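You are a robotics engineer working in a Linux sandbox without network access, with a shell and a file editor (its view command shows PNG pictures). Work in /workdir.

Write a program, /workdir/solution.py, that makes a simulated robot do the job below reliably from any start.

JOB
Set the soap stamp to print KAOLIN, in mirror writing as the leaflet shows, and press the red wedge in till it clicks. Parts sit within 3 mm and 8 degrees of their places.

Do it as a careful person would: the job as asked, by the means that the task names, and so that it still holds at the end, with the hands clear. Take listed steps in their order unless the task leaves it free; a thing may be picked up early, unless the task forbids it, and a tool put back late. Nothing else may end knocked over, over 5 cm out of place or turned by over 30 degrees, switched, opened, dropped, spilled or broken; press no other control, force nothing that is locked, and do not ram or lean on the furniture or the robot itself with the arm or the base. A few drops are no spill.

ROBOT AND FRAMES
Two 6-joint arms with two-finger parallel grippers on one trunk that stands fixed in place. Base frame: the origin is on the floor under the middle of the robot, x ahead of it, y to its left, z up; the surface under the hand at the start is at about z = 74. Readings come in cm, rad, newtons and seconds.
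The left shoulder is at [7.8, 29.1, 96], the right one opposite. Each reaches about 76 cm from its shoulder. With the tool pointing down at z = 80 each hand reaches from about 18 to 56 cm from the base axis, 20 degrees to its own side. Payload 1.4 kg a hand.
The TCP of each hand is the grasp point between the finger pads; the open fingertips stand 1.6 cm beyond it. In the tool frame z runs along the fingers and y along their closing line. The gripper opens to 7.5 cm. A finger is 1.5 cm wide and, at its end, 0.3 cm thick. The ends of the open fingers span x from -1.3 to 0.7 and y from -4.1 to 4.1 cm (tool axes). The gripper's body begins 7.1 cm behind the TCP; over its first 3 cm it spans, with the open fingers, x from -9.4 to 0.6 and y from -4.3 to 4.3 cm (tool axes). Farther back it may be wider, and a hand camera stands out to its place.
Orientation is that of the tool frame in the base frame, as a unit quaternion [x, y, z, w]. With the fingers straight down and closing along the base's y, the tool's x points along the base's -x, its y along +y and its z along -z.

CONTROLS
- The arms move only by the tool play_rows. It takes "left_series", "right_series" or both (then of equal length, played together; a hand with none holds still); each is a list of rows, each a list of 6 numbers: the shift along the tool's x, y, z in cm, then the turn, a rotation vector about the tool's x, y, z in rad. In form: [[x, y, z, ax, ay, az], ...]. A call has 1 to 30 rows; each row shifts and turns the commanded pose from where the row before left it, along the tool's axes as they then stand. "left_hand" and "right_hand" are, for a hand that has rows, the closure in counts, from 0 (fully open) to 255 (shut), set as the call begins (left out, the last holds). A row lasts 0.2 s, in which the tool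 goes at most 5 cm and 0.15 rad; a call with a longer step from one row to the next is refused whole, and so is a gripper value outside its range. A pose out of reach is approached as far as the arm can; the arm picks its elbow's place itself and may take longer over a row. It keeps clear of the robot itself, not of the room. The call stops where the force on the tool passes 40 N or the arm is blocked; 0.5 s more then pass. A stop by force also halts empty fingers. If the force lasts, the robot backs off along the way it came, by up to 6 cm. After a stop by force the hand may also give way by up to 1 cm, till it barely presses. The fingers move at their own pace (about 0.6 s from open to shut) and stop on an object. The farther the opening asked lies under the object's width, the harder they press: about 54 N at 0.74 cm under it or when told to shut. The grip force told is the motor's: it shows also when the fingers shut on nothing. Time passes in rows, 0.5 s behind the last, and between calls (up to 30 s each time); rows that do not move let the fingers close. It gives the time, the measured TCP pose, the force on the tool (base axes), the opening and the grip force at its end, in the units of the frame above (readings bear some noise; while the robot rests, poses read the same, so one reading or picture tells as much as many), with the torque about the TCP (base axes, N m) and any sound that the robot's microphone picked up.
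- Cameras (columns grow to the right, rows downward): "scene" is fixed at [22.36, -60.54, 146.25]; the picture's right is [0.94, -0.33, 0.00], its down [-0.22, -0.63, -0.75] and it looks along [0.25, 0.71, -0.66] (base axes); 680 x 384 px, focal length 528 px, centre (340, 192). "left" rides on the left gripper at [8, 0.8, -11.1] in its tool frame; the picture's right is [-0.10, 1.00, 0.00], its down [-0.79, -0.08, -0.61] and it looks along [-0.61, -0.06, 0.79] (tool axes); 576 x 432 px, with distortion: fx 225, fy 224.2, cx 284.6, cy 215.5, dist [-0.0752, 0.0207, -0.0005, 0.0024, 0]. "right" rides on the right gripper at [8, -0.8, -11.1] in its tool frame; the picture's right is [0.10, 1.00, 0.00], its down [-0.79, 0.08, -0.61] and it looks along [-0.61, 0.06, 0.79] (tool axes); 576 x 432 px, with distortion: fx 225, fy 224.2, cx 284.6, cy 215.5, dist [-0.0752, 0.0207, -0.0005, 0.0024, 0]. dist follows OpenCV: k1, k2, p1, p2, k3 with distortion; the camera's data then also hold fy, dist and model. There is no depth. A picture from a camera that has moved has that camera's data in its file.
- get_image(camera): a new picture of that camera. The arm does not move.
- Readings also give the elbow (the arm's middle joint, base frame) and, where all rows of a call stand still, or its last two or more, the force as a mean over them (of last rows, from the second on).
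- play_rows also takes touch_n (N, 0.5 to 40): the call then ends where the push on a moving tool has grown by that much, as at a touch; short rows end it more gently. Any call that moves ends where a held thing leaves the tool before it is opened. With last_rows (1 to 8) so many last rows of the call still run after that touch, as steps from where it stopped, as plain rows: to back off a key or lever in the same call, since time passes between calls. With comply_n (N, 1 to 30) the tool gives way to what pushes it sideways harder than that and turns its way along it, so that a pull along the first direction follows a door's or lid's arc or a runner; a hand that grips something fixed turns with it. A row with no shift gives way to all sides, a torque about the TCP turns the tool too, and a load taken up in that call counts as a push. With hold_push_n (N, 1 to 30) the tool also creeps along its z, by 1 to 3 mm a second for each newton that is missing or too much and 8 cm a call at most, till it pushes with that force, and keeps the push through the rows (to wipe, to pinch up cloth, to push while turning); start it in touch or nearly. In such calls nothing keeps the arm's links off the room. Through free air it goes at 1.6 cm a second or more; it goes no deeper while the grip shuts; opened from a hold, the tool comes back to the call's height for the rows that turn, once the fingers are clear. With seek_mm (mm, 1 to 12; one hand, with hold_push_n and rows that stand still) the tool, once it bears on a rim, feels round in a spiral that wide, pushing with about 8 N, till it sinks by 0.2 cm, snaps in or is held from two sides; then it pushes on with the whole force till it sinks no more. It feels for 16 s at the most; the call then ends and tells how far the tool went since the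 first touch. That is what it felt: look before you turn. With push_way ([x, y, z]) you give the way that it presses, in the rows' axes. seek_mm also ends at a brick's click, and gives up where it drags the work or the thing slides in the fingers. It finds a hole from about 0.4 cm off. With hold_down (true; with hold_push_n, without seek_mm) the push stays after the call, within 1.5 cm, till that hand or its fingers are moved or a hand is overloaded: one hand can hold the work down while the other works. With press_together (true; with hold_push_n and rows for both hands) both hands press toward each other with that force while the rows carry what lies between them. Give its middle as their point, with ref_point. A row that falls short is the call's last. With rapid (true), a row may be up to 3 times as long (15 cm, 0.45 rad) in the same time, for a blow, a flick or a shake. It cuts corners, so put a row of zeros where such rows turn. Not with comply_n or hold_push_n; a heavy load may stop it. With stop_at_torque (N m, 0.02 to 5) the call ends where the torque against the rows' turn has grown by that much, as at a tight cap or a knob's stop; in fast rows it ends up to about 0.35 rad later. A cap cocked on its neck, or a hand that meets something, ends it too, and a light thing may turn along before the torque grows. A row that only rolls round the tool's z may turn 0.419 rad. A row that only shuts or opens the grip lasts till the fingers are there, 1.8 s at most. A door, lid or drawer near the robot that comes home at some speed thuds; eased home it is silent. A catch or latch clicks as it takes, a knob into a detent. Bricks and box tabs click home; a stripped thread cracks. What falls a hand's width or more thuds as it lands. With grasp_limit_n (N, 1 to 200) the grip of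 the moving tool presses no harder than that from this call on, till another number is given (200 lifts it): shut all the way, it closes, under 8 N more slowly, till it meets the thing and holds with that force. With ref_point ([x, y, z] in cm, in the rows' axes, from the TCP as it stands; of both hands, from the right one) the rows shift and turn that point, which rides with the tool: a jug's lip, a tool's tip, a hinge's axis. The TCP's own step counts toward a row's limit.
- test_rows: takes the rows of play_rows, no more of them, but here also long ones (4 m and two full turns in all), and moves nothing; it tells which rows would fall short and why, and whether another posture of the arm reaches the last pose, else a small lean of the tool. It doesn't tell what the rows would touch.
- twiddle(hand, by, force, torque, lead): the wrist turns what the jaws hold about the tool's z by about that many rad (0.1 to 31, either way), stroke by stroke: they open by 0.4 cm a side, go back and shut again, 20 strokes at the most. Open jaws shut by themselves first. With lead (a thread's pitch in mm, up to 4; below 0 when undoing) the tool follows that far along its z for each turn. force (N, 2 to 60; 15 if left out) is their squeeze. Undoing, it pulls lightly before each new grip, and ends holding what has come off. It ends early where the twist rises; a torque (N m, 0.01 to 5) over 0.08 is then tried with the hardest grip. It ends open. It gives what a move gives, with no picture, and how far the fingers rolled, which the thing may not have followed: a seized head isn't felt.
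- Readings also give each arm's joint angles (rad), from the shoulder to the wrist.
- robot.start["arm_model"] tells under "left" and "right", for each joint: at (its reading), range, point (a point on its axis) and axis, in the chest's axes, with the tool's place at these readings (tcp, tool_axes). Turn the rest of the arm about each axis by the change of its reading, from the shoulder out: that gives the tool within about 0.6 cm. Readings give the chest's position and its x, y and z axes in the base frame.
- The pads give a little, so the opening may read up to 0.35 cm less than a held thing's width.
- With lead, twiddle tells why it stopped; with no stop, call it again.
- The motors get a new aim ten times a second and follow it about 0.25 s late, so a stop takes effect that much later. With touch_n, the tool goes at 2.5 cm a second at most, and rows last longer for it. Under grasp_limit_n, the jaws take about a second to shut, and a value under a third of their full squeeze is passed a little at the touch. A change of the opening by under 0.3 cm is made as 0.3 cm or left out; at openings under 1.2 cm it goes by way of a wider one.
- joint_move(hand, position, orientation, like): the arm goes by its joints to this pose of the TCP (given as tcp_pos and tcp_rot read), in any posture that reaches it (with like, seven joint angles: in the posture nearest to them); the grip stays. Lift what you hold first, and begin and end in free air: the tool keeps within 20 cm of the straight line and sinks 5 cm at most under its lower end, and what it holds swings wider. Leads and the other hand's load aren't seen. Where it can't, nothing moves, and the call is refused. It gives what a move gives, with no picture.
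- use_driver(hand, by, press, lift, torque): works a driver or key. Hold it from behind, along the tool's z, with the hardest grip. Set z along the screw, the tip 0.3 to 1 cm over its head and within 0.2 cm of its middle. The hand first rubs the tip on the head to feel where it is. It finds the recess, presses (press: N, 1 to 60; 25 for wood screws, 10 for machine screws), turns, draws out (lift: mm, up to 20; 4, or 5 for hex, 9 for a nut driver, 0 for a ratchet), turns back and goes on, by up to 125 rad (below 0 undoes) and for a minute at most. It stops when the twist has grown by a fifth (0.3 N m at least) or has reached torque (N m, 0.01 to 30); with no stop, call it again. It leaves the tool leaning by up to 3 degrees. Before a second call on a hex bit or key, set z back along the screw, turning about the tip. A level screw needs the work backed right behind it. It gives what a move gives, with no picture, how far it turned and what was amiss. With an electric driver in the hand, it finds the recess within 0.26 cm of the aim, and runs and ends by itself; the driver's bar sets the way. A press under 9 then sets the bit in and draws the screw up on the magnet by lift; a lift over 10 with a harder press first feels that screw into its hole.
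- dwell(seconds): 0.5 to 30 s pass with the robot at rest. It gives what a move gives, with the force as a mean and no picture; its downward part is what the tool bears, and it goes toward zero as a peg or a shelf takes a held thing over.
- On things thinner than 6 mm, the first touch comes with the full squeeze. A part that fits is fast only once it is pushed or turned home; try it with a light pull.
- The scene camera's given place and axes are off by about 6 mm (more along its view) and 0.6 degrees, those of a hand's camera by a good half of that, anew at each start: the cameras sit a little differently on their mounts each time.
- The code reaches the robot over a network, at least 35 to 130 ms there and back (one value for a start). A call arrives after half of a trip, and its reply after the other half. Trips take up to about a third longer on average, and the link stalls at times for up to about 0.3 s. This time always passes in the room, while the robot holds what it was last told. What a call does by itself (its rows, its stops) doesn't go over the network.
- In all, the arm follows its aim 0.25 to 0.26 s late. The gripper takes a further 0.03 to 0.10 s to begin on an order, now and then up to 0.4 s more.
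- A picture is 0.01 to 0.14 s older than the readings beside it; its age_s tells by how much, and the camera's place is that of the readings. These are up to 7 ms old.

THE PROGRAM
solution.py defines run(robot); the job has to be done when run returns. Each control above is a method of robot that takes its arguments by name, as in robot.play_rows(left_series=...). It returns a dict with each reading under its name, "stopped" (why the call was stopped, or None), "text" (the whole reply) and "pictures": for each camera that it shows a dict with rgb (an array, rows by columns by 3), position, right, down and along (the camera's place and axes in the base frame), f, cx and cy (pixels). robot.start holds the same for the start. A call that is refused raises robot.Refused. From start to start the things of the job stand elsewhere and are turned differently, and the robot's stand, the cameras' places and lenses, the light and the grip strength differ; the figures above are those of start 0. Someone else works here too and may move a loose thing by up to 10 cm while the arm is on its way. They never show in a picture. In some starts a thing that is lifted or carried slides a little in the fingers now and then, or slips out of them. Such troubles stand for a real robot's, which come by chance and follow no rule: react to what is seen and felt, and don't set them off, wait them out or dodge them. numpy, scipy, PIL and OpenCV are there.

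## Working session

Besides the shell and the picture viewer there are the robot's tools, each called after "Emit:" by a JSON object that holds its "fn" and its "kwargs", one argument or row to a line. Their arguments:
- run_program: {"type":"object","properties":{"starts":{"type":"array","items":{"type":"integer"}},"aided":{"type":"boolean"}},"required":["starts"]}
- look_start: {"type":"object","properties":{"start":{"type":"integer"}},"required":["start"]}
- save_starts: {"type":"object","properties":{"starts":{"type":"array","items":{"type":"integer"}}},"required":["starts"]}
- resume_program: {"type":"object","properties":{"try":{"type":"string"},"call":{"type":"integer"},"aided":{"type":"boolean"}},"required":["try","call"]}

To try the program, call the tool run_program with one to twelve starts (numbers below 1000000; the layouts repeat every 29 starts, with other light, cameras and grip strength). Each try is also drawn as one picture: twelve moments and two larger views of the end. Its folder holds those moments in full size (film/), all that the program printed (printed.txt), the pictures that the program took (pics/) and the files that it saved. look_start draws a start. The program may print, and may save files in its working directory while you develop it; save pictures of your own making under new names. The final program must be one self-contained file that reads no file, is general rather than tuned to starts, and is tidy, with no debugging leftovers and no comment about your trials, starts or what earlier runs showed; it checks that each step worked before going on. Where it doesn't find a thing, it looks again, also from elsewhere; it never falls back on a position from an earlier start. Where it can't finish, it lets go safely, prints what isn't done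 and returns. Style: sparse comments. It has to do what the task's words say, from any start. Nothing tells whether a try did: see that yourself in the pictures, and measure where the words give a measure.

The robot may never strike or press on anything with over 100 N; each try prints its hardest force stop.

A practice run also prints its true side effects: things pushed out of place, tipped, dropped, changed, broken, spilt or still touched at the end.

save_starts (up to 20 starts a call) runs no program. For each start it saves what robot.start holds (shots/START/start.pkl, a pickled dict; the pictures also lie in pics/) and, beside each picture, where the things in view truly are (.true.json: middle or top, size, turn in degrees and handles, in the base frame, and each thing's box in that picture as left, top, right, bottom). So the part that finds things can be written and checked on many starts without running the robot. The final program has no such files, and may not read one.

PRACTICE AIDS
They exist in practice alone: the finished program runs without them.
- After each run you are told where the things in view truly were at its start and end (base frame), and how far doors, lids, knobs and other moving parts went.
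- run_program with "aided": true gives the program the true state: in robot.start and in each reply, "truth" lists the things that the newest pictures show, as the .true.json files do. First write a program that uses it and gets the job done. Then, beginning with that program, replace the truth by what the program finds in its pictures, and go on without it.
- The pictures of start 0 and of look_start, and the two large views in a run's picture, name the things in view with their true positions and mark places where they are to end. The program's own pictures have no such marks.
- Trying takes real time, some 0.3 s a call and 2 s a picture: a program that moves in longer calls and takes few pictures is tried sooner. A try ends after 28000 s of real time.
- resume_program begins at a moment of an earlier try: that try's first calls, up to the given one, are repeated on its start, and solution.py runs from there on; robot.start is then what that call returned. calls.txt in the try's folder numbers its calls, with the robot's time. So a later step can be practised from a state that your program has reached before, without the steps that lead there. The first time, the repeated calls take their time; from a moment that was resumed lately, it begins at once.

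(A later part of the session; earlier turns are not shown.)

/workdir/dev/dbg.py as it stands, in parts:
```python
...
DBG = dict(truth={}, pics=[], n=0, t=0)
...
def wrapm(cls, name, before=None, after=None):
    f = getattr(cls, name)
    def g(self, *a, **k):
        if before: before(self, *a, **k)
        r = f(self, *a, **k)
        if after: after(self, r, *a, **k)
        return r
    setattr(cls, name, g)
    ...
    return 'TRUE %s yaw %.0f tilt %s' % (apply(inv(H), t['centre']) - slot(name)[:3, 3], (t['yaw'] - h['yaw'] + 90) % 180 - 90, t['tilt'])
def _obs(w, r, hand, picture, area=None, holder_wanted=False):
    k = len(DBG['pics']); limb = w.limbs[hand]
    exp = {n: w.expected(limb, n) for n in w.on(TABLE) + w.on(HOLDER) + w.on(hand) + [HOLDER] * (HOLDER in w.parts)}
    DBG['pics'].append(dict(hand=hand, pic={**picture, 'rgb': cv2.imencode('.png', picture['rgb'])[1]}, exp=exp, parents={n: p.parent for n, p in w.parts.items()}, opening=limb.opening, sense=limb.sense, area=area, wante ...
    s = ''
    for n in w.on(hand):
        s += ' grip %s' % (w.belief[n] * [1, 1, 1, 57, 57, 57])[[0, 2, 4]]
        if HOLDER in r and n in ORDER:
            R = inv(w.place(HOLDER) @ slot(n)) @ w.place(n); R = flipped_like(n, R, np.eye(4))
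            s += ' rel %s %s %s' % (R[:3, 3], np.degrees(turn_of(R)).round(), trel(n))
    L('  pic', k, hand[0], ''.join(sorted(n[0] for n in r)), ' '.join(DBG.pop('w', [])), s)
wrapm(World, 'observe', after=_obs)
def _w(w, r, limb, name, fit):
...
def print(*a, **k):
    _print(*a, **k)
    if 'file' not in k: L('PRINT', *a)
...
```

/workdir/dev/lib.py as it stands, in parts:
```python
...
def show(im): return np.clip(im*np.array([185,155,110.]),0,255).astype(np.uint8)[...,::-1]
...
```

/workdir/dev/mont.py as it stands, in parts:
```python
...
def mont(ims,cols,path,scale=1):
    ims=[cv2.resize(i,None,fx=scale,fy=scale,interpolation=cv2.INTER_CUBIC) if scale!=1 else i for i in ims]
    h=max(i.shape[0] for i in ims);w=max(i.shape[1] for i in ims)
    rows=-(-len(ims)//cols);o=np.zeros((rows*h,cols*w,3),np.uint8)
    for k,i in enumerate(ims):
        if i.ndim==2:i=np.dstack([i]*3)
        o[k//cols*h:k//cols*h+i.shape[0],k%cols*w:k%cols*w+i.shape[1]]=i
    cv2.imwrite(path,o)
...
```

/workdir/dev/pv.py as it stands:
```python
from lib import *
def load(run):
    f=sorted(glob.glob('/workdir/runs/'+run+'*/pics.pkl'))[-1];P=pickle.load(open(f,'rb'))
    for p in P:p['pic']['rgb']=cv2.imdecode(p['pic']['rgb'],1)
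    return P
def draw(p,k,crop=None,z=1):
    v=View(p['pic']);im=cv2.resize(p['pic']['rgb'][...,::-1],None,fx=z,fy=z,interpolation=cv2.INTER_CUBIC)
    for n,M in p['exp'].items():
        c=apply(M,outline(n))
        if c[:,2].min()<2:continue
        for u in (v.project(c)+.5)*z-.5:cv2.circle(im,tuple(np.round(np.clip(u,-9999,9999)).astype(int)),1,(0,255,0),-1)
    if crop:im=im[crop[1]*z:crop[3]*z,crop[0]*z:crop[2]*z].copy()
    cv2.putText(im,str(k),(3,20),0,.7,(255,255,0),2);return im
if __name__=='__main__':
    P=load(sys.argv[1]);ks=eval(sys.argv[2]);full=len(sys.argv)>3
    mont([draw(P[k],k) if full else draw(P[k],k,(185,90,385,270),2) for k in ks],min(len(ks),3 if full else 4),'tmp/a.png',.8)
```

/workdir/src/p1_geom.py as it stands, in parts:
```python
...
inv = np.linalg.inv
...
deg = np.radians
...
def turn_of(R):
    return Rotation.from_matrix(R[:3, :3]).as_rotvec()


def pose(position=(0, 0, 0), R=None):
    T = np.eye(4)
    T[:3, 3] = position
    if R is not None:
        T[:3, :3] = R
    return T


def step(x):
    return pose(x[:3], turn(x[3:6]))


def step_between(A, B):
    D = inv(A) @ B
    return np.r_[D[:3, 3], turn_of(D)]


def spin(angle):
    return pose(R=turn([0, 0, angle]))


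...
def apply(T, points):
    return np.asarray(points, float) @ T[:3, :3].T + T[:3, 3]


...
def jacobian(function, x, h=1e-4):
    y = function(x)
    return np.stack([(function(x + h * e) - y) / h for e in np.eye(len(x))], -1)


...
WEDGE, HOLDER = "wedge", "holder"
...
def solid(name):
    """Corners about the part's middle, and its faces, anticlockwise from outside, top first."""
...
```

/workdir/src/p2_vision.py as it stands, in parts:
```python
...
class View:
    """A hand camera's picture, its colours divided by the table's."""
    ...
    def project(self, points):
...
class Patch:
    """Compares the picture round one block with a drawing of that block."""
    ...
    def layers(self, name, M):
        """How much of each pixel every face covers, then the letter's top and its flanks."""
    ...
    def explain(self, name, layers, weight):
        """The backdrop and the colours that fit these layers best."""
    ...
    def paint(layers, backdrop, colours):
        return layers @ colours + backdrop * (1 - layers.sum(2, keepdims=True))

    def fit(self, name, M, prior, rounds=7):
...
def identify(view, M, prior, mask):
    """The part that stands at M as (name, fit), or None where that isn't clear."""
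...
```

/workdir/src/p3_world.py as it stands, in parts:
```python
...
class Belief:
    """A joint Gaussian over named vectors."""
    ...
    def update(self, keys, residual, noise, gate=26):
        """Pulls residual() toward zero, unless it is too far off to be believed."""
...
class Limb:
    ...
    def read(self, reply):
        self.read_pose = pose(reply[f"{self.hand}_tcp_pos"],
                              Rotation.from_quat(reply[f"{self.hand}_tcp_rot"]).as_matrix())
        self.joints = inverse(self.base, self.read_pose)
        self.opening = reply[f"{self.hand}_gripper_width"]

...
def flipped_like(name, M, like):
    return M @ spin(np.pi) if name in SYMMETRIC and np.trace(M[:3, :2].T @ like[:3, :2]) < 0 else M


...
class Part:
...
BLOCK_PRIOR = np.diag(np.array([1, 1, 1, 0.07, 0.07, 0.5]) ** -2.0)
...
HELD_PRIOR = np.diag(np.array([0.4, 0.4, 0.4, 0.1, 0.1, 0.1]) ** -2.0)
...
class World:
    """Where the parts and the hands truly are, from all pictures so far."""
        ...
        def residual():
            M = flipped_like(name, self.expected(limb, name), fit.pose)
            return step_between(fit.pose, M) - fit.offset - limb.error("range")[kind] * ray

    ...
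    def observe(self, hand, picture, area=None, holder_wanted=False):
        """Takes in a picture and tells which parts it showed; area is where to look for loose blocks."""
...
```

```bash
cd /workdir; sed -n '11,$p' runs/019*/log.txt | cut -c1-190 | head -150
```

```text
   45 PLAN N call 22 straight left tilt 10 merit 7.2 at [46.66 13.85] q [-0.37  0.84  1.48  0.62 -0.08 -0.48]
   54   approach [-0.18  0.07 -0.34] bias [-1 -3 -5  3 -2 -2]
   54   pic 10 l T  
   54   track N False 
   54 PRINT Trying again: the N isn't where it was
   54  inspect [47.03 13.91] (30,)
   60   approach [ 0.16  0.07 -0.16] bias [-4 -8 -4  6 -5 -7]
   60   pic 11 l AILNTh h:0.00 
   60 PLAN N call 29 straight left tilt 10 merit 7.2 at [44.11  5.01] q [-0.57  0.91  1.35  0.7  -0.12 -0.75]
   67   approach [-0.06 -0.    0.07] bias [ -3  -2 -13  13  -5  -8]
   67   pic 12 l IN  
   67   track N True 
   71   approach [-0.07 -0.06 -0.01] bias [-2 -5 -8  7 -5 -6]
   71   pic 13 l   
   71   track N True 
   73   line [ 0.  0. -2.] err [ 0.04 -0.03  0.07] F [-0.3, -0.1, 0.3]
   75   squeeze 1.94 20.6
   77   line [0. 0. 5.] err [-0.1   0.12  0.01] F [-0.1, 1.0, -2.0]
   84   approach [-0.07  0.07 -0.19] bias [ -3  -7 -10   9  -6  -6]
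   84   pic 14 l Nh N:0.24 h:0.00  grip [-0.08  0.04 -0.19] rel [ 0.51 -0.09  3.4 ] [-0. -0. -0.] TRUE [ 0.5  -0.08  3.3 ] yaw 0 tilt 0
   88   approach [-0.14  0.05 -0.08] bias [ -2  -6 -15  12  -6  -5]
   88   pic 15 l Nh N:0.22 h:0.00  grip [-0.1   0.07 -0.37] rel [ 0.59 -0.05  1.08] [-0.  0.  0.] TRUE [ 0.7  -0.08  1.  ] yaw 1 tilt 0
   89   line [-0.   0.  -1.1] err [-0.13  0.02  0.13] F [0.3, 0.2, 1.9]
   91   line [ 0.7  0.  -0.1] err [-0.06 -0.02  0.18] F [-2.2, 1.5, -0.5]
   95   line [0. 0. 5.] err [ 0.14 -0.05  0.67] F [-0.5, -0.4, -1.8]
   95   pic 16 l h h:0.00 
   95   track N True N:0.09 [-0.13 -0.01  0.01] TRUE [-0.   -0.06  0.  ] yaw 0 tilt 0
   95 PLAN I call 48 straight left tilt 10 merit 6.5 at [42.86 -0.23] q [-0.72  0.98  1.2   0.94  0.18  1.67]
  107   approach [ 0.22 -0.06  0.29] bias [-3 -7 -2  5 -4 -3]
  107   pic 17 l ILh h:0.01 
  107   track I True 
  112   approach [-0.08  0.07 -0.03] bias [ -2  -3 -11  12  -2  -2]
  112   pic 18 l h h:0.00 
  112   track I True 
  113   line [ 0.  0. -2.] err [-0.09  0.06 -0.03] F [-0.1, 0.1, 0.4]
  115   squeeze 1.94 20.4
  117   line [0. 0. 5.] err [-0.03  0.09  0.06] F [-1.5, 0.8, -0.9]
  129   approach [-0.16  0.04 -0.22] bias [ -2 -10  -9   8  -7  -6]
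  129   pic 19 l h h:0.00  grip [0. 0. 0.] rel [0.53 0.1  3.43] [ 0. -0. -0.] TRUE [0.4  0.08 3.3 ] yaw 0 tilt 1
  129 PRINT Trying again: the I doesn't show between the fingers
  136   approach [-0.03  0.06  0.21] bias [ -3  -5 -12   7  -8  -5]
  136   pic 20 l h h:0.05  grip [0. 0. 0.] rel [-9.2   6.36  2.52] [ 0.  0. -0.] TRUE [-9.19  6.32  2.5 ] yaw 1 tilt 0
  136 PRINT Trying again: the I doesn't show between the fingers
  145   approach [ 0.1  -0.03  0.05] bias [-2 -6 -9  6 -3 -6]
  145   pic 21 l h h:0.09  grip [0. 0. 0.] rel [-9.28  6.45  2.37] [-0.  0. 60.] TRUE [-9.38  6.43  2.3 ] yaw 61 tilt 0
  145 PRINT Trying again: the I doesn't show between the fingers
  156   approach [ 0.04 -0.03  0.04] bias [-4 -8 -4  3 -7 -7]
  156   pic 22 l Ih I:0.12 h:0.02  grip [ 0.01 -0.08 -1.76] rel [-9.42  6.58  2.44] [-0.  2. 30.] TRUE [-9.38  6.53  2.3 ] yaw 31 tilt 1
  161   approach [ 0.04 -0.03  0.06] bias [-4 -6 -5  4 -7 -5]
  162   line [ 0.   0.  -1.7] err [0.02 0.   0.25] F [-0.1, -0.6, 4.5]
  166   line [0. 0. 5.] err [ 0.2  -0.07  0.22] F [-0.9, 0.9, -1.5]
  166 PLAN I call 76 straight left tilt 10 merit 6.1 at [39.1  -0.57] q [-0.73  0.88  1.39  0.77 -0.16 -1.32]
  171   approach [-0.   -0.07  0.11] bias [-3 -5 -6  5 -6 -4]
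  171   pic 23 l Ih h:0.00 
  171   track I True 
  175   approach [ 0.03 -0.    0.07] bias [-3 -5 -4  3 -6 -4]
  175   pic 24 l h h:0.00 
  175   track I True 
  177   line [ 0.  0. -2.] err [ 0.14 -0.04  0.13] F [0.3, 0.2, -0.1]
  179   squeeze 1.94 21.4
  181   line [0. 0. 5.] err [0.01 0.12 0.13] F [-1.5, 0.0, -1.9]
  188   approach [-0.06  0.11 -0.25] bias [ -3 -11  -5   4  -4  -7]
  188   pic 25 l Ih I:0.21 h:0.00  grip [-0.01 -0.08 -0.06] rel [ 0.73 -0.02  3.43] [ 0. -1. -0.] TRUE [ 0.7  -0.03  3.2 ] yaw 0 tilt 1
  192   approach [-0.02  0.08 -0.03] bias [ -4 -10  -7   6  -5  -8]
  192   pic 26 l Ih I:0.17 h:0.00  grip [-0.03 -0.1  -0.91] rel [ 0.51 -0.03  1.19] [0. 1. 0.] TRUE [ 0.4  -0.02  1.  ] yaw 0 tilt 0
  193   line [-0.   0.  -1.1] err [-0.06  0.01  0.09] F [-1.2, 0.3, 2.7]
  195   line [ 0.7  0.  -0.1] err [-0.18  0.01  0.2 ] F [-1.9, 1.0, 0.9]
  199   line [0. 0. 5.] err [ 0.25 -0.16  0.59] F [0.0, 0.5, -1.8]
  199   pic 27 l h h:0.00 
  199   track I False I:0.11! [0. 0. 0.] TRUE [-0.1  0.   0. ] yaw 0 tilt 0
  199 PRINT not seen in holder I
  199 PLAN L call 95 stage [40.  0.] left tilt 20 merit 14.1 at [48.04 -1.9 ] q [-0.65  1.05  1.09  0.62  0.14  0.32]
  207   approach [ 0.07 -0.04  0.45] bias [ -4   1 -15  11  -4  -3]
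  207   pic 28 l L  
  207   track L True 
  211   approach [-0.14  0.16 -0.19] bias [ -5  -2 -12   6  -5  -4]
  211   pic 29 l   
  211   track L True 
  214   approach [ 0.07 -0.13  0.07] bias [ -4  -2 -10   6  -5  -6]
  214   pic 30 l   
  214   track L True 
  218   approach [0.09 0.02 0.01] bias [ -5  -2 -10   7  -5  -5]
  218   pic 31 l   
  218   track L True 
  220   line [ 0.  0. -2.] err [ 0.15 -0.03  0.13] F [0.2, 0.3, 0.4]
  222   squeeze 1.33 21.6
  225   line [0. 0. 5.] err [-0.09  0.21 -0.31] F [-0.3, -0.4, -1.2]
  231   approach [-0.17  0.02 -0.21] bias [ -1  -6 -10   5   1   0]
  231   pic 32 l L L:0.11  grip [-0.04  0.02 -0.09]
  234   approach [ 0.04 -0.03 -0.03] bias [-1 -7 -9  5  1 -1]
  236   line [ 0.   0.  -1.7] err [-0.04  0.06  0.19] F [-1.3, 0.5, 4.4]
  240   line [0. 0. 5.] err [ 0.24 -0.15  0.53] F [-0.7, -0.2, -1.7]
  240 PLAN L call 115 straight left tilt 10 merit 7.2 at [39.19 -0.38] q [-0.72  0.88  1.4   0.76 -0.16 -1.29]
  249   approach [ 0.12 -0.08  0.12] bias [-4 -7 -4  4 -5 -4]
  249   pic 33 l Lh h:0.00 
  249   track L True 
  253   approach [ 0.13 -0.1   0.15] bias [-4 -6 -4  6 -5 -5]
  253   pic 34 l h h:0.02 
  253   track L True 
  257   approach [-0.15  0.11 -0.17] bias [-3 -8 -4  4 -5 -4]
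  257   pic 35 l h h:0.00 
  257   track L True 
  261   approach [-0.   -0.09  0.1 ] bias [-3 -6 -5  5 -6 -4]
  261   pic 36 l h h:0.00 
  261   track L True 
  265   approach [ 0.06 -0.08 -0.05] bias [-3 -9 -2  4 -7 -4]
  265   pic 37 l h h:0.00 
  265   track L True 
  267   line [ 0.  0. -2.] err [-0.05  0.05 -0.02] F [-0.4, 0.1, 0.8]
  269   squeeze 1.94 21.0
  271   line [0. 0. 5.] err [-0.04  0.14  0.02] F [-0.9, 0.1, -1.9]
  278   approach [-0.09  0.21 -0.24] bias [ -4  -9 -10  10  -4  -4]
  278   pic 38 l Lh L:0.16 h:0.02  grip [-0.   -0.05 -0.17] rel [ 0.71 -0.1   3.43] [-0. -0.  0.] TRUE [ 0.7  -0.07  3.3 ] yaw 1 tilt 1
  281   approach [-0.05 -0.   -0.1 ] bias [ -2 -12  -7   8  -3  -5]
  281   pic 39 l Lh L:0.17 h:0.11  grip [-0.02 -0.08 -1.2 ] rel [0.54 0.03 1.13] [-0.  1. -0.] TRUE [0.5  0.04 0.9 ] yaw 0 tilt 1
  283   line [-0.   0.  -1.1] err [-0.05  0.04  0.16] F [-1.0, 0.6, 3.2]
  285   line [ 0.7  0.  -0.1] err [-0.18  0.04  0.23] F [-1.6, 1.9, 0.0]
  289   line [0. 0. 5.] err [ 0.16 -0.16  0.6 ] F [-0.6, -0.6, -2.2]
  289   pic 40 l h h:0.00 
  289   track L True L:0.08 [-0.05  0.02  0.02] TRUE [0.   0.06 0.  ] yaw 0 tilt 0
  289 PLAN O call 140 stage [40.  0.] left tilt 44 merit 12.8 at [60.49  4.13] q [-0.39  1.07  1.22  0.07  0.29  0.27]
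  297   approach [ 0.21 -0.01  0.6 ] bias [-3 -8  2 -2 -2 -5]
  297   pic 41 l   
  297   track O True 
  302   approach [-0.09  0.08  0.21] bias [-4 -2 -8  7 -2 -3]
  302   pic 42 l   
  302   track O True O:0.16
  304   line [ 0.  0. -2.] err [-0.44  0.18 -0.47] F [-1.2, 0.8, 1.5]
  305   squeeze 1.94 21.2
  308   line [0. 0. 5.] err [-0.21  0.13 -0.58] F [-0.9, -0.1, -1.7]
  316   approach [-0.18  0.15 -0.32] bias [ -4  -4 -12   6  -7  -7]
  316   pic 43 l    grip [0. 0. 0.]
  316 PRINT Trying again: the O doesn't show between the fingers
  322   approach [ 0.04  0.02 -0.12] bias [ -4  -7 -10   4  -6  -4]
  322   pic 44 l O O:0.24  grip [-0.05 -0.09 -3.29]
  326   approach [-0.15  0.11 -0.2 ] bias [ -4  -8 -12   5  -6  -6]
  328   line [ 0.   0.  -1.7] err [ 0.04 -0.03  0.43] F [-0.7, 0.6, 2.9]
  332   line [0. 0. 5.] err [ 0.25 -0.21  0.52] F [-0.4, -0.3, -1.0]
  332 PLAN O call 159 straight left tilt 10 merit 7.2 at [39.18 -0.23] q [-0.72  0.88  1.41  0.71 -0.13 -0.98]
  338   approach [ 0.17 -0.15  0.17] bias [ -4  -6 -10   9  -7  -7]
  338   pic 45 l Oh h:0.12 
  338   track O True 
  343   approach [ 0.18 -0.06  0.13] bias [-5 -6 -8  9 -7 -7]
  343   pic 46 l h h:0.04 
  343   track O True 
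  347   approach [0.13 0.01 0.16] bias [-4 -6 -4  6 -3 -7]
  347   pic 47 l h h:0.04 
  347   track O True 
  349   line [ 0.  0. -2.] err [-0.04  0.03  0.06] F [-0.1, -1.4, 1.5]
  350   squeeze 1.94 20.9
```

```bash
cd /workdir; sed -n '161,$p' runs/019*/log.txt | grep -v approach | cut -c1-170 | tail -75 | head -64; python3 dev/pv.py 019 '[14,15,19,20,21,22,27,43]'
```

```text
  561   track wedge False 
  561 PRINT Trying again: the wedge isn't where it was
  561  inspect [43.83 -5.73] (30,)
  568   pic 73 r Ehw h:0.06 
  568 PLAN wedge call 271 stage [40.  0.] right tilt 10 merit 13.2 at [42.54 -6.19] q [0.56 0.86 1.46 0.65 0.03 0.23]
  574   pic 74 r h h:0.03 w:0.11! w:0.11! 
  574   track wedge False 
  574 PRINT Trying again: the wedge isn't where it was
  574  inspect [43.83 -5.75] (30,)
  581   pic 75 r w  
  581 PLAN wedge call 278 stage [43. -6.] right tilt 0 merit 13.8 at [42.91 -5.75] q [ 0.47  0.85  1.5   0.79 -0.01  1.73]
  591   pic 76 r Ew  
  591   track wedge True 
  595   pic 77 r   
  595   track wedge True 
  599   pic 78 r   
  599   track wedge True 
  601   line [ 0.  0. -2.] err [0.05 0.01 0.12] F [-0.2, 0.0, 1.4]
  603   squeeze 1.33 20.9
  605   line [0. 0. 5.] err [ 0.03 -0.04  0.28] F [0.1, -0.8, -2.3]
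  615   pic 79 r Ehw w:0.13 h:0.00  grip [ 0.05  0.06 -0.28] rel [-18.73  12.58   2.39] [ -0.   1. -45.] TRUE [-18.76  12.72   2.35] yaw -45 tilt 0
  620   line [ 0.   0.  -1.7] err [-0.12 -0.07  0.1 ] F [0.9, 0.3, 2.5]
  624   line [0. 0. 5.] err [-0.02 -0.05  0.04] F [0.1, -1.0, -1.2]
  624 PLAN wedge call 296 straight right tilt -12 merit 5.9 at [43.8  -6.93] q [ 0.71  0.85  1.55  0.71  0.2  -1.7 ]
  633   pic 80 r w  
  633   track wedge True 
  637   pic 81 r   
  637   track wedge True 
  641   pic 82 r   
  641   track wedge True 
  644   line [ 0.  0. -2.] err [ 0.02  0.14 -0.05] F [0.2, -0.5, 1.7]
  645   squeeze 1.94 20.4
  648   line [0. 0. 5.] err [0.03 0.08 0.26] F [0.2, -0.6, -1.4]
  660   pic 83 r hw w:0.20 h:0.00  grip [-0.06  0.06 -0.33] rel [-0.34  0.38  3.48] [-1.  0. -1.] TRUE [-0.28  0.47  3.55] yaw 0 tilt 1
  664   pic 84 r w w:0.22  grip [-0.08  0.1   0.26]
  664  inspect [27.62  5.88] (28,)
  674   pic 85 r h h:0.04  grip [-0.08  0.1   0.25] rel [-2.25 -0.54 11.89] [ -4. -12. -63.] TRUE [-2.51 -0.45 11.95] yaw -63 tilt 12
  683   pic 86 r hw w:0.20 h:0.00  grip [-0.17  0.19 -1.1 ] rel [-0.3   0.09  3.37] [-2.  2. -0.] TRUE [-0.19  0.27  3.65] yaw 0 tilt 3
  688   pic 87 r w w:0.17  grip [-0.24  0.31  1.65]
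  688  inspect [27.59  5.9 ] (28,)
  695   pic 88 r h h:0.00  grip [-0.24  0.31  1.64] rel [-5.26 -0.29 11.76] [ -3.  12. -32.] TRUE [-5.01 -0.26 12.05] yaw -33 tilt 12
  702   pic 89 r hw w:0.20 h:0.00  grip [-0.25  0.3   2.1 ] rel [-0.33  0.05  3.5 ] [ 0. -0. -0.] TRUE [-0.19  0.17  3.85] yaw -1 tilt 7
  705   pic 90 r w w:0.20  grip [-0.29  0.36  4.03]
  705  inspect [27.6   5.89] (28,)
  705 PRINT Trying again: no clear way
  705 PRINT Trying again: no clear way
  705 PRINT Trying again: no clear way
  705 PRINT Trying again: no clear way
  705 PRINT Trying again: no clear way
  705 PRINT Trying again: no clear way
  705 PRINT not set wedge
  705 PRINT Traceback (most recent call last):
  File "solution.py", line 1781, in run
    _run(Spy(robot))
    ~~~~^^^^^^^^^^^^
  File "solution.py", line 1706, in run
    Job(robot).run()
    ~~~~~~~~~~~~~~^^
  File "solution.py", line 1701, in run
    self.recover()
    ~~~~~~~~~~~~^^
  File "solution.py", line 1679, in recover
    self.set_down(arm, name, grip)
    ~~~~~~~~~~~~~^^^^^^^^^^^^^^^^^
```

View /workdir/tmp/a.png

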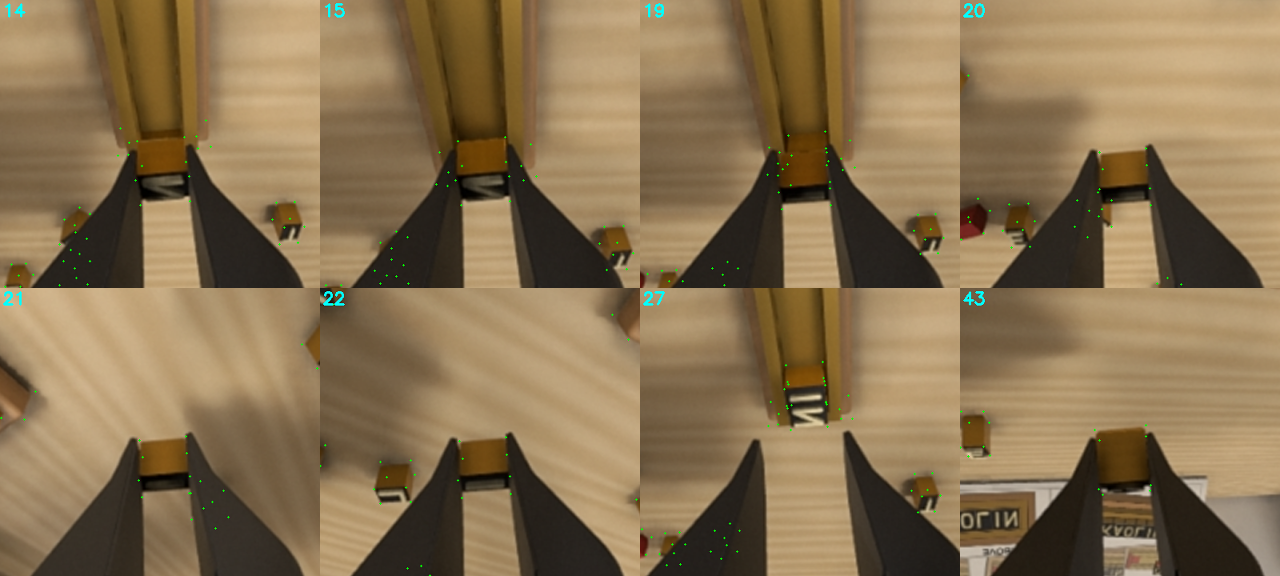

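```bash
cd /workdir; grep -n "" runs/019*/log.txt | sed -n '/ 64[0-9] /,/ 689 /p' | grep approach; python3 dev/pv.py 019 '[72,74,83,84,86,87]' full
```

```text
296:  641   approach [-0.02  0.14  0.07] bias [ -1   5 -22  15  -5  -3]
302:  660   approach [ 0.27 -0.13 -0.01] bias [  5   3 -20  13  -6  -4]
304:  664   approach [ 0.01 -0.11  0.  ] bias [  5   1 -16   8  -7  -2]
307:  674   approach [-0.21  0.15  0.06] bias [  2   3 -18  10  -3  -1]
309:  683   approach [ 0.13 -0.14 -0.08] bias [  3   4 -20  10 -10  -5]
311:  688   approach [-0.   -0.16 -0.12] bias [  4   1 -18   7 -10  -4]
314:  695   approach [-0.18  0.14  0.13] bias [  2   5 -21  10  -5  -3]
316:  702   approach [ 0.26 -0.04 -0.06] bias [  6  -3 -10   3  -8  -4]
318:  705   approach [-0.07 -0.14 -0.05] bias [  6   1 -18   8  -8  -4]
```

View /workdir/tmp/a.png

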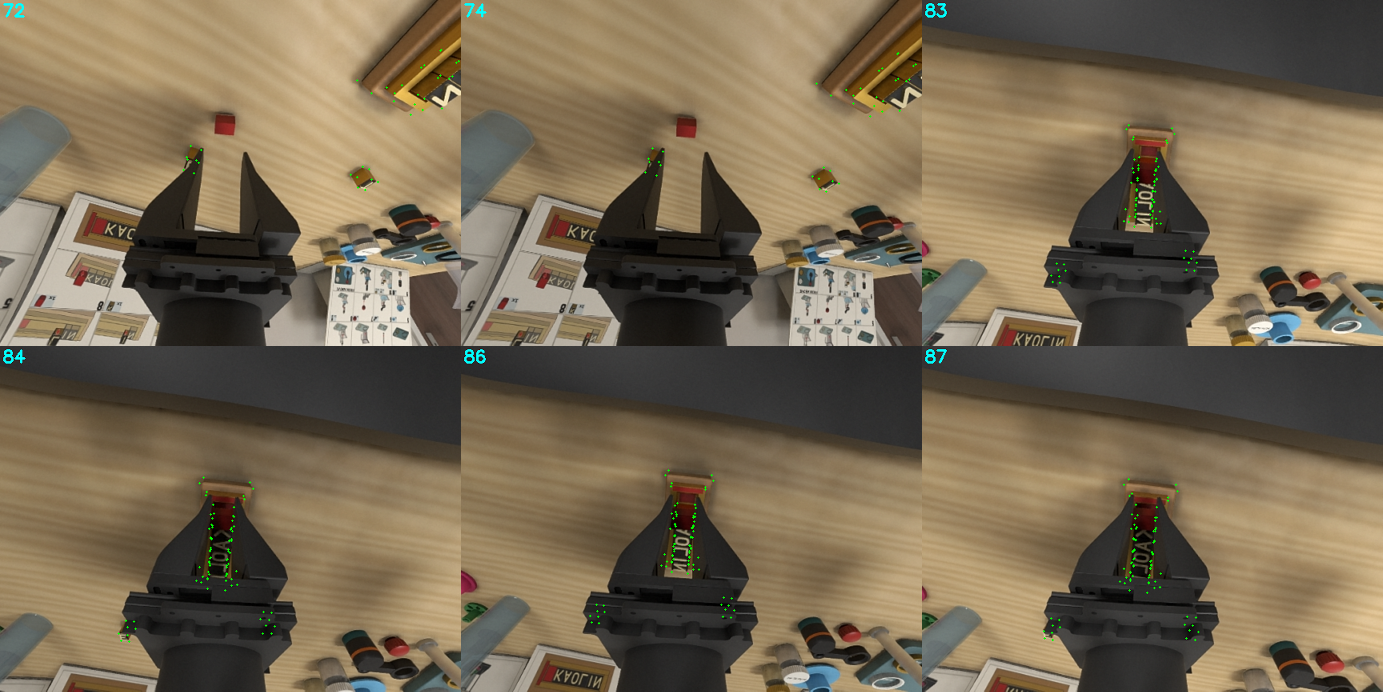

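```bash
cd /workdir; python3 - <<'E'
s=open('dev/dbg.py').read()
s=s.replace("def _obs(w, r, hand","""def _snap(w, *a, **k):
    DBG['snap'] = dict(mean=w.belief.mean.copy(), cov=w.belief.covariance.astype(np.float64), index=dict(w.belief.index), parts={n: dict(vars(p)) for n, p in w.parts.items()},
        limbs={h: {k: v for k, v in vars(l).items() if k != 'belief'} for h, l in w.limbs.items()}, spots=list(w.spots), last=dict(w.last_place))
def _obs(w, r, hand""")
s=s.replace("call=DBG['n']))","call=DBG['n'], snap=DBG['snap']))")
s=s.replace("wrapm(World, 'observe', after=_obs)","wrapm(World, 'observe', before=_snap, after=_obs)")
open('dev/dbg.py','w').write(s)
s=open('dev/pv.py').read()
s=s.replace("if __name__","""_ST=pickle.load(open('/workdir/shots/0/start.pkl','rb'))
def world_at(p):
    w=World(_ST);s=p['snap'];b=w.belief;b.mean,b.covariance,b.index=s['mean'].copy(),s['cov'].copy(),dict(s['index'])
    w.parts={n:Part(**d) for n,d in s['parts'].items()}
    for h,d in s['limbs'].items():vars(w.limbs[h]).update(d)
    w.spots,w.last_place=list(s['spots']),dict(s['last']);return w
def loud(least=0):
    up=Belief.update
    def upd(s,keys,residual,noise,*a,**k):
        i=np.concatenate([s.index[key] for key in keys]);mean=s.mean[i]
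        def at(x):s.mean[i]=x;return residual()
        H,r=jacobian(at,mean),at(mean);S=H@s.covariance[np.ix_(i,i)]@H.T+noise;c=r@np.linalg.solve(S,r)
        if c>least:print('   ',[k for k in keys if isinstance(k,str)],'chi %.0f'%c,r,'sd',np.sqrt(np.diag(S)))
        return up(s,keys,residual,noise,*a,**k)
    Belief.update=upd
def redo(p):
    w=world_at(p);return w,w.observe(p['hand'],p['pic'],p['area'],p['wanted'])
if __name__""")
open('dev/pv.py','w').write(s)
E
cat > dev/x5.py <<'E'
from pv import *
P=load('019');o=[]
for i in(8,9,72,73,74,75,76,77,80,81):
    p=P[i];v=View(p['pic']);C=p['camera'];t=p['truth'][WEDGE];M=inv(C)@pose((*t['centre'][:2],75.05))@spin(deg(t['yaw']))
    r=identify(v,inv(C)@pose((*t['centre'][:2],75.2)),BLOCK_PRIOR,v.hidden)
    if not r:print(i,None);continue
    f=r[1];M=flipped_like(WEDGE,M,f.pose);print(i,'%.2f'%f.cost,step_between(M,f.pose),'off',f.offset,np.sqrt(np.diag(inv(f.information))))
    z=8;u=(v.project(f.pose[:3,3])).astype(int);im=cv2.resize(np.pad(p['pic']['rgb'][...,::-1],((25,25),(25,25),(0,0)))[u[1]:u[1]+50,u[0]:u[0]+50],None,fx=z,fy=z,interpolation=cv2.INTER_CUBIC)
    for q in (v.project(apply(f.pose,solid(WEDGE)[0]))-u+25.5)*z-.5:cv2.circle(im,tuple(np.round(q).astype(int)),2,(0,255,0),-1)
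    o.append(im)
mont(o,5,'tmp/a.png',.7)
E
python3 dev/x5.py
```

```text
8 0.05 [ 0.152  0.005 -1.34   0.034 -0.056 -0.016] off [-0.019  0.007  0.014 -0.008  0.004  0.019] [0.039 0.026 0.115 0.014 0.025 0.016]
9 0.05 [-0.156  0.399 -0.475  0.012 -0.02  -0.008] off [ 0.017  0.016 -0.055 -0.001  0.006  0.013] [0.036 0.029 0.073 0.017 0.013 0.019]
72 None
73 0.05 [ 0.309  0.53  -1.264 -0.01  -0.004 -0.007] off [-0.012  0.001 -0.001 -0.002  0.006  0.009] [0.101 0.029 0.186 0.017 0.016 0.017]
74 0.10 [ 0.568  0.386 -1.178 -0.086  0.013 -0.16 ] off [-0.005 -0.004 -0.029 -0.006 -0.005  0.024] [0.05  0.017 0.071 0.01  0.014 0.012]
75 0.07 [ 0.147  0.172 -0.496  0.02  -0.012 -0.015] off [-0.045  0.012  0.036 -0.01   0.006  0.016] [0.085 0.029 0.102 0.013 0.015 0.015]
76 0.04 [-0.371  0.357 -0.01  -0.036  0.006  0.   ] off [ 0.008 -0.003 -0.013  0.004 -0.006  0.005] [0.012 0.019 0.044 0.012 0.013 0.008]
77 0.06 [-0.399  0.313 -0.092 -0.038  0.016 -0.01 ] off [ 0.013 -0.017 -0.035  0.006 -0.012  0.011] [0.006 0.015 0.026 0.01  0.007 0.005]
80 0.06 [ 0.582  0.152 -0.141  0.056 -0.014 -0.004] off [-0.021  0.007  0.036  0.005  0.008  0.001] [0.034 0.016 0.098 0.018 0.023 0.012]
81 0.06 [ 0.584  0.112 -0.134  0.019  0.022 -0.   ] off [-0.01   0.002  0.015  0.001  0.003  0.001] [0.018 0.008 0.036 0.008 0.006 0.006]
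```

View /workdir/tmp/a.png

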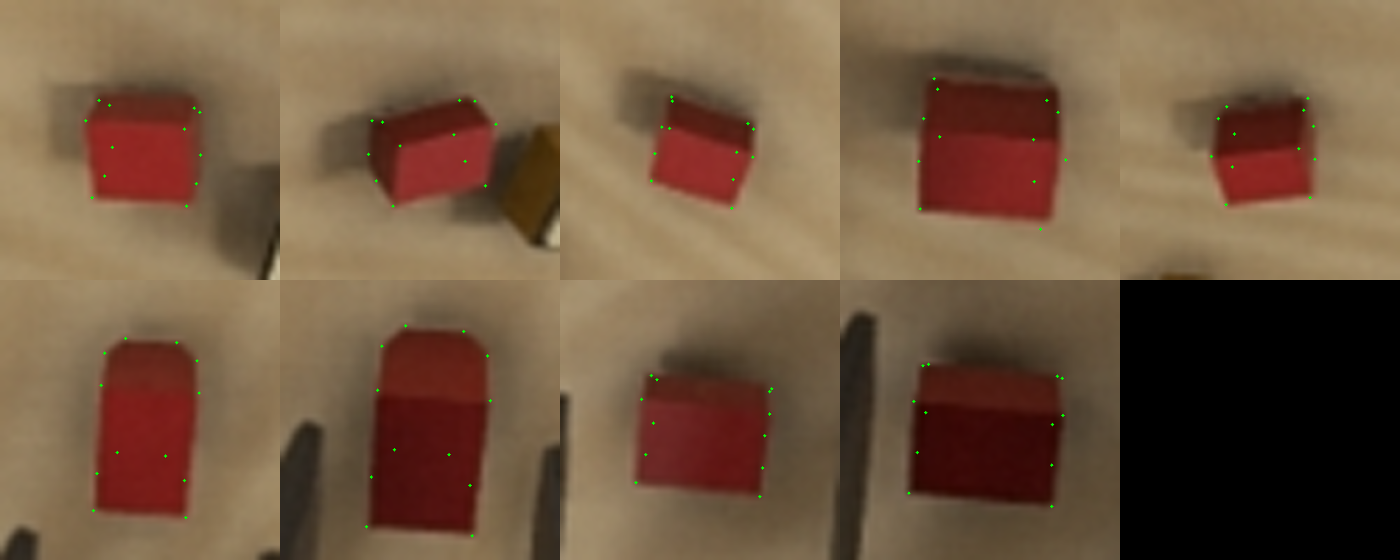

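```bash
cd /workdir; cat > dev/x6.py <<'E'
from pv import *
P=load(sys.argv[1]);o=[]
for i,p in enumerate(P):
    held=[n for n,q in p['parents'].items() if q==p['hand']]
    if not held:continue
    n=held[0];v=View(p['pic']);M=p['exp'][n];T=inv(p['lens'])
    pt=Patch(v,n,M,margin=12,mask=np.zeros_like(v.hidden));f=pt.fit(n,M,HELD_PRIOR,10)
    A,B=inv(T)@M,inv(T)@f.pose@step(f.offset)
    print(i,n,'%.2f'%f.cost,(B-A)[:3,3].round(2),np.degrees(turn_of(B@inv(A))).round(1),np.sqrt(np.diag(inv(f.information))))
    if i in eval(sys.argv[2]):
        L=pt.layers(n,f.pose);b,c,u=pt.explain(n,L,pt.open);im=np.hstack([pt.image,pt.paint(L,b,c)])
        o.append(cv2.resize(show(im*1.3),(480,300),interpolation=cv2.INTER_CUBIC))
if o:mont(o,3,'tmp/a.png')
E
python3 dev/x6.py 019 '(14,19,20,43,83,84)'
```

```text
14 N 0.24 [-0.16 -0.02  0.24] [ 0.4 -0.   0.5] [0.03  0.006 0.028 0.007 0.006 0.007]
15 N 0.22 [-0.14 -0.    0.2 ] [-0.4 -0.2 -0.2] [0.022 0.006 0.023 0.006 0.004 0.007]
19 I 0.30 [ 0.1  -0.01 -0.14] [0.6 1.1 0.2] [0.009 0.006 0.008 0.008 0.005 0.011]
20 I 0.29 [-0.05 -0.02 -0.01] [ 1.1 -2.3 -0.4] [0.008 0.007 0.009 0.009 0.004 0.011]
21 I 0.44 [-0.04 -0.01 -0.01] [-0.8 -2.  -0.7] [0.008 0.006 0.009 0.008 0.004 0.008]
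22 I 0.13 [-0.01 -0.    0.01] [-0.1 -0.5 -0.4] [0.008 0.007 0.009 0.009 0.003 0.01 ]
25 I 0.18 [ 0.   -0.02 -0.01] [1.1 0.3 0.7] [0.008 0.007 0.007 0.009 0.005 0.012]
26 I 0.17 [-0.03  0.   -0.01] [-0.1 -1.3 -0.3] [0.013 0.007 0.014 0.009 0.005 0.011]
32 L 0.11 [-0.11 -0.02  0.18] [-0.1 -0.   0. ] [0.004 0.028 0.022 0.003 0.003 0.004]
38 L 0.16 [ 0.01 -0.01 -0.02] [0.1 0.5 0.1] [0.011 0.006 0.009 0.006 0.004 0.007]
39 L 0.17 [-0.02  0.   -0.04] [-0.6 -1.8 -0.3] [0.012 0.006 0.013 0.006 0.005 0.008]
43 O 0.25 [-0.1  -0.02 -0.  ] [ 1.2 -3.3  0.6] [0.017 0.012 0.006 0.007 0.007 0.021]
44 O 0.24 [-0.02  0.01  0.03] [ 0.1 -0.1  0.2] [0.015 0.006 0.005 0.004 0.006 0.007]
48 O 0.22 [-0.02 -0.01  0.01] [ 1.2 -0.8  0.7] [0.014 0.008 0.013 0.008 0.006 0.011]
49 O 0.22 [ 0.06  0.02 -0.1 ] [-0.7 -0.5 -1.2] [0.013 0.008 0.014 0.007 0.005 0.01 ]
54 A 0.21 [-0.02 -0.02  0.03] [ 0.5 -0.2  0.6] [0.012 0.006 0.015 0.006 0.005 0.007]
55 A 0.22 [-0.01 -0.01  0.02] [ 0.  -0.4  0.2] [0.011 0.005 0.016 0.006 0.004 0.007]
59 K 0.32 [-0.09 -0.02 -0.03] [ 0.4 -3.6 -0.1] [0.005 0.005 0.007 0.006 0.002 0.005]
60 K 0.20 [-0.07 -0.01  0.09] [-0.1  0.4 -0.1] [0.006 0.006 0.009 0.006 0.002 0.005]
64 K 0.24 [ 0.   -0.01 -0.02] [0.8 0.3 1.2] [0.008 0.006 0.018 0.006 0.004 0.005]
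65 K 0.22 [-0.11 -0.02  0.14] [0.8 0.2 1.2] [0.01  0.005 0.02  0.005 0.005 0.005]
71 wedge 0.21 [-0.09  0.01  0.13] [0.2 0.4 0.3] [0.02  0.006 0.014 0.006 0.006 0.009]
79 wedge 0.13 [-0.09  0.01  0.14] [-0.6  0.2  0.2] [0.006 0.01  0.014 0.004 0.007 0.006]
83 wedge 0.20 [-0.32  0.08  0.42] [-4.9 -0.3 -0.7] [0.032 0.008 0.064 0.011 0.009 0.01 ]
84 wedge 0.22 [-0.29  0.06  0.39] [-3.8  1.3 -0.4] [0.041 0.007 0.075 0.011 0.012 0.01 ]
85 wedge 1.00 [-0.06 -0.03  0.13] [ 0.3  0.2 -1.5] [0.009 0.007 0.018 0.008 0.002 0.004]
86 wedge 0.21 [-0.16  0.03  0.2 ] [-1.2 -0.2 -0.4] [0.027 0.007 0.054 0.009 0.007 0.008]
87 wedge 0.17 [-0.27  0.03  0.38] [-1.6  3.8 -2.2] [0.049 0.011 0.078 0.009 0.012 0.01 ]
88 wedge 0.28 [-0.14 -0.08  0.22] [5.2 1.1 0.3] [0.012 0.008 0.021 0.009 0.003 0.005]
89 wedge 0.20 [-0.15  0.02  0.17] [-0.7  0.5 -0.1] [0.037 0.006 0.067 0.01  0.009 0.008]
90 wedge 0.20 [-0.22  0.02  0.27] [-1.2  2.7 -0.6] [0.046 0.009 0.071 0.008 0.012 0.01 ]
```

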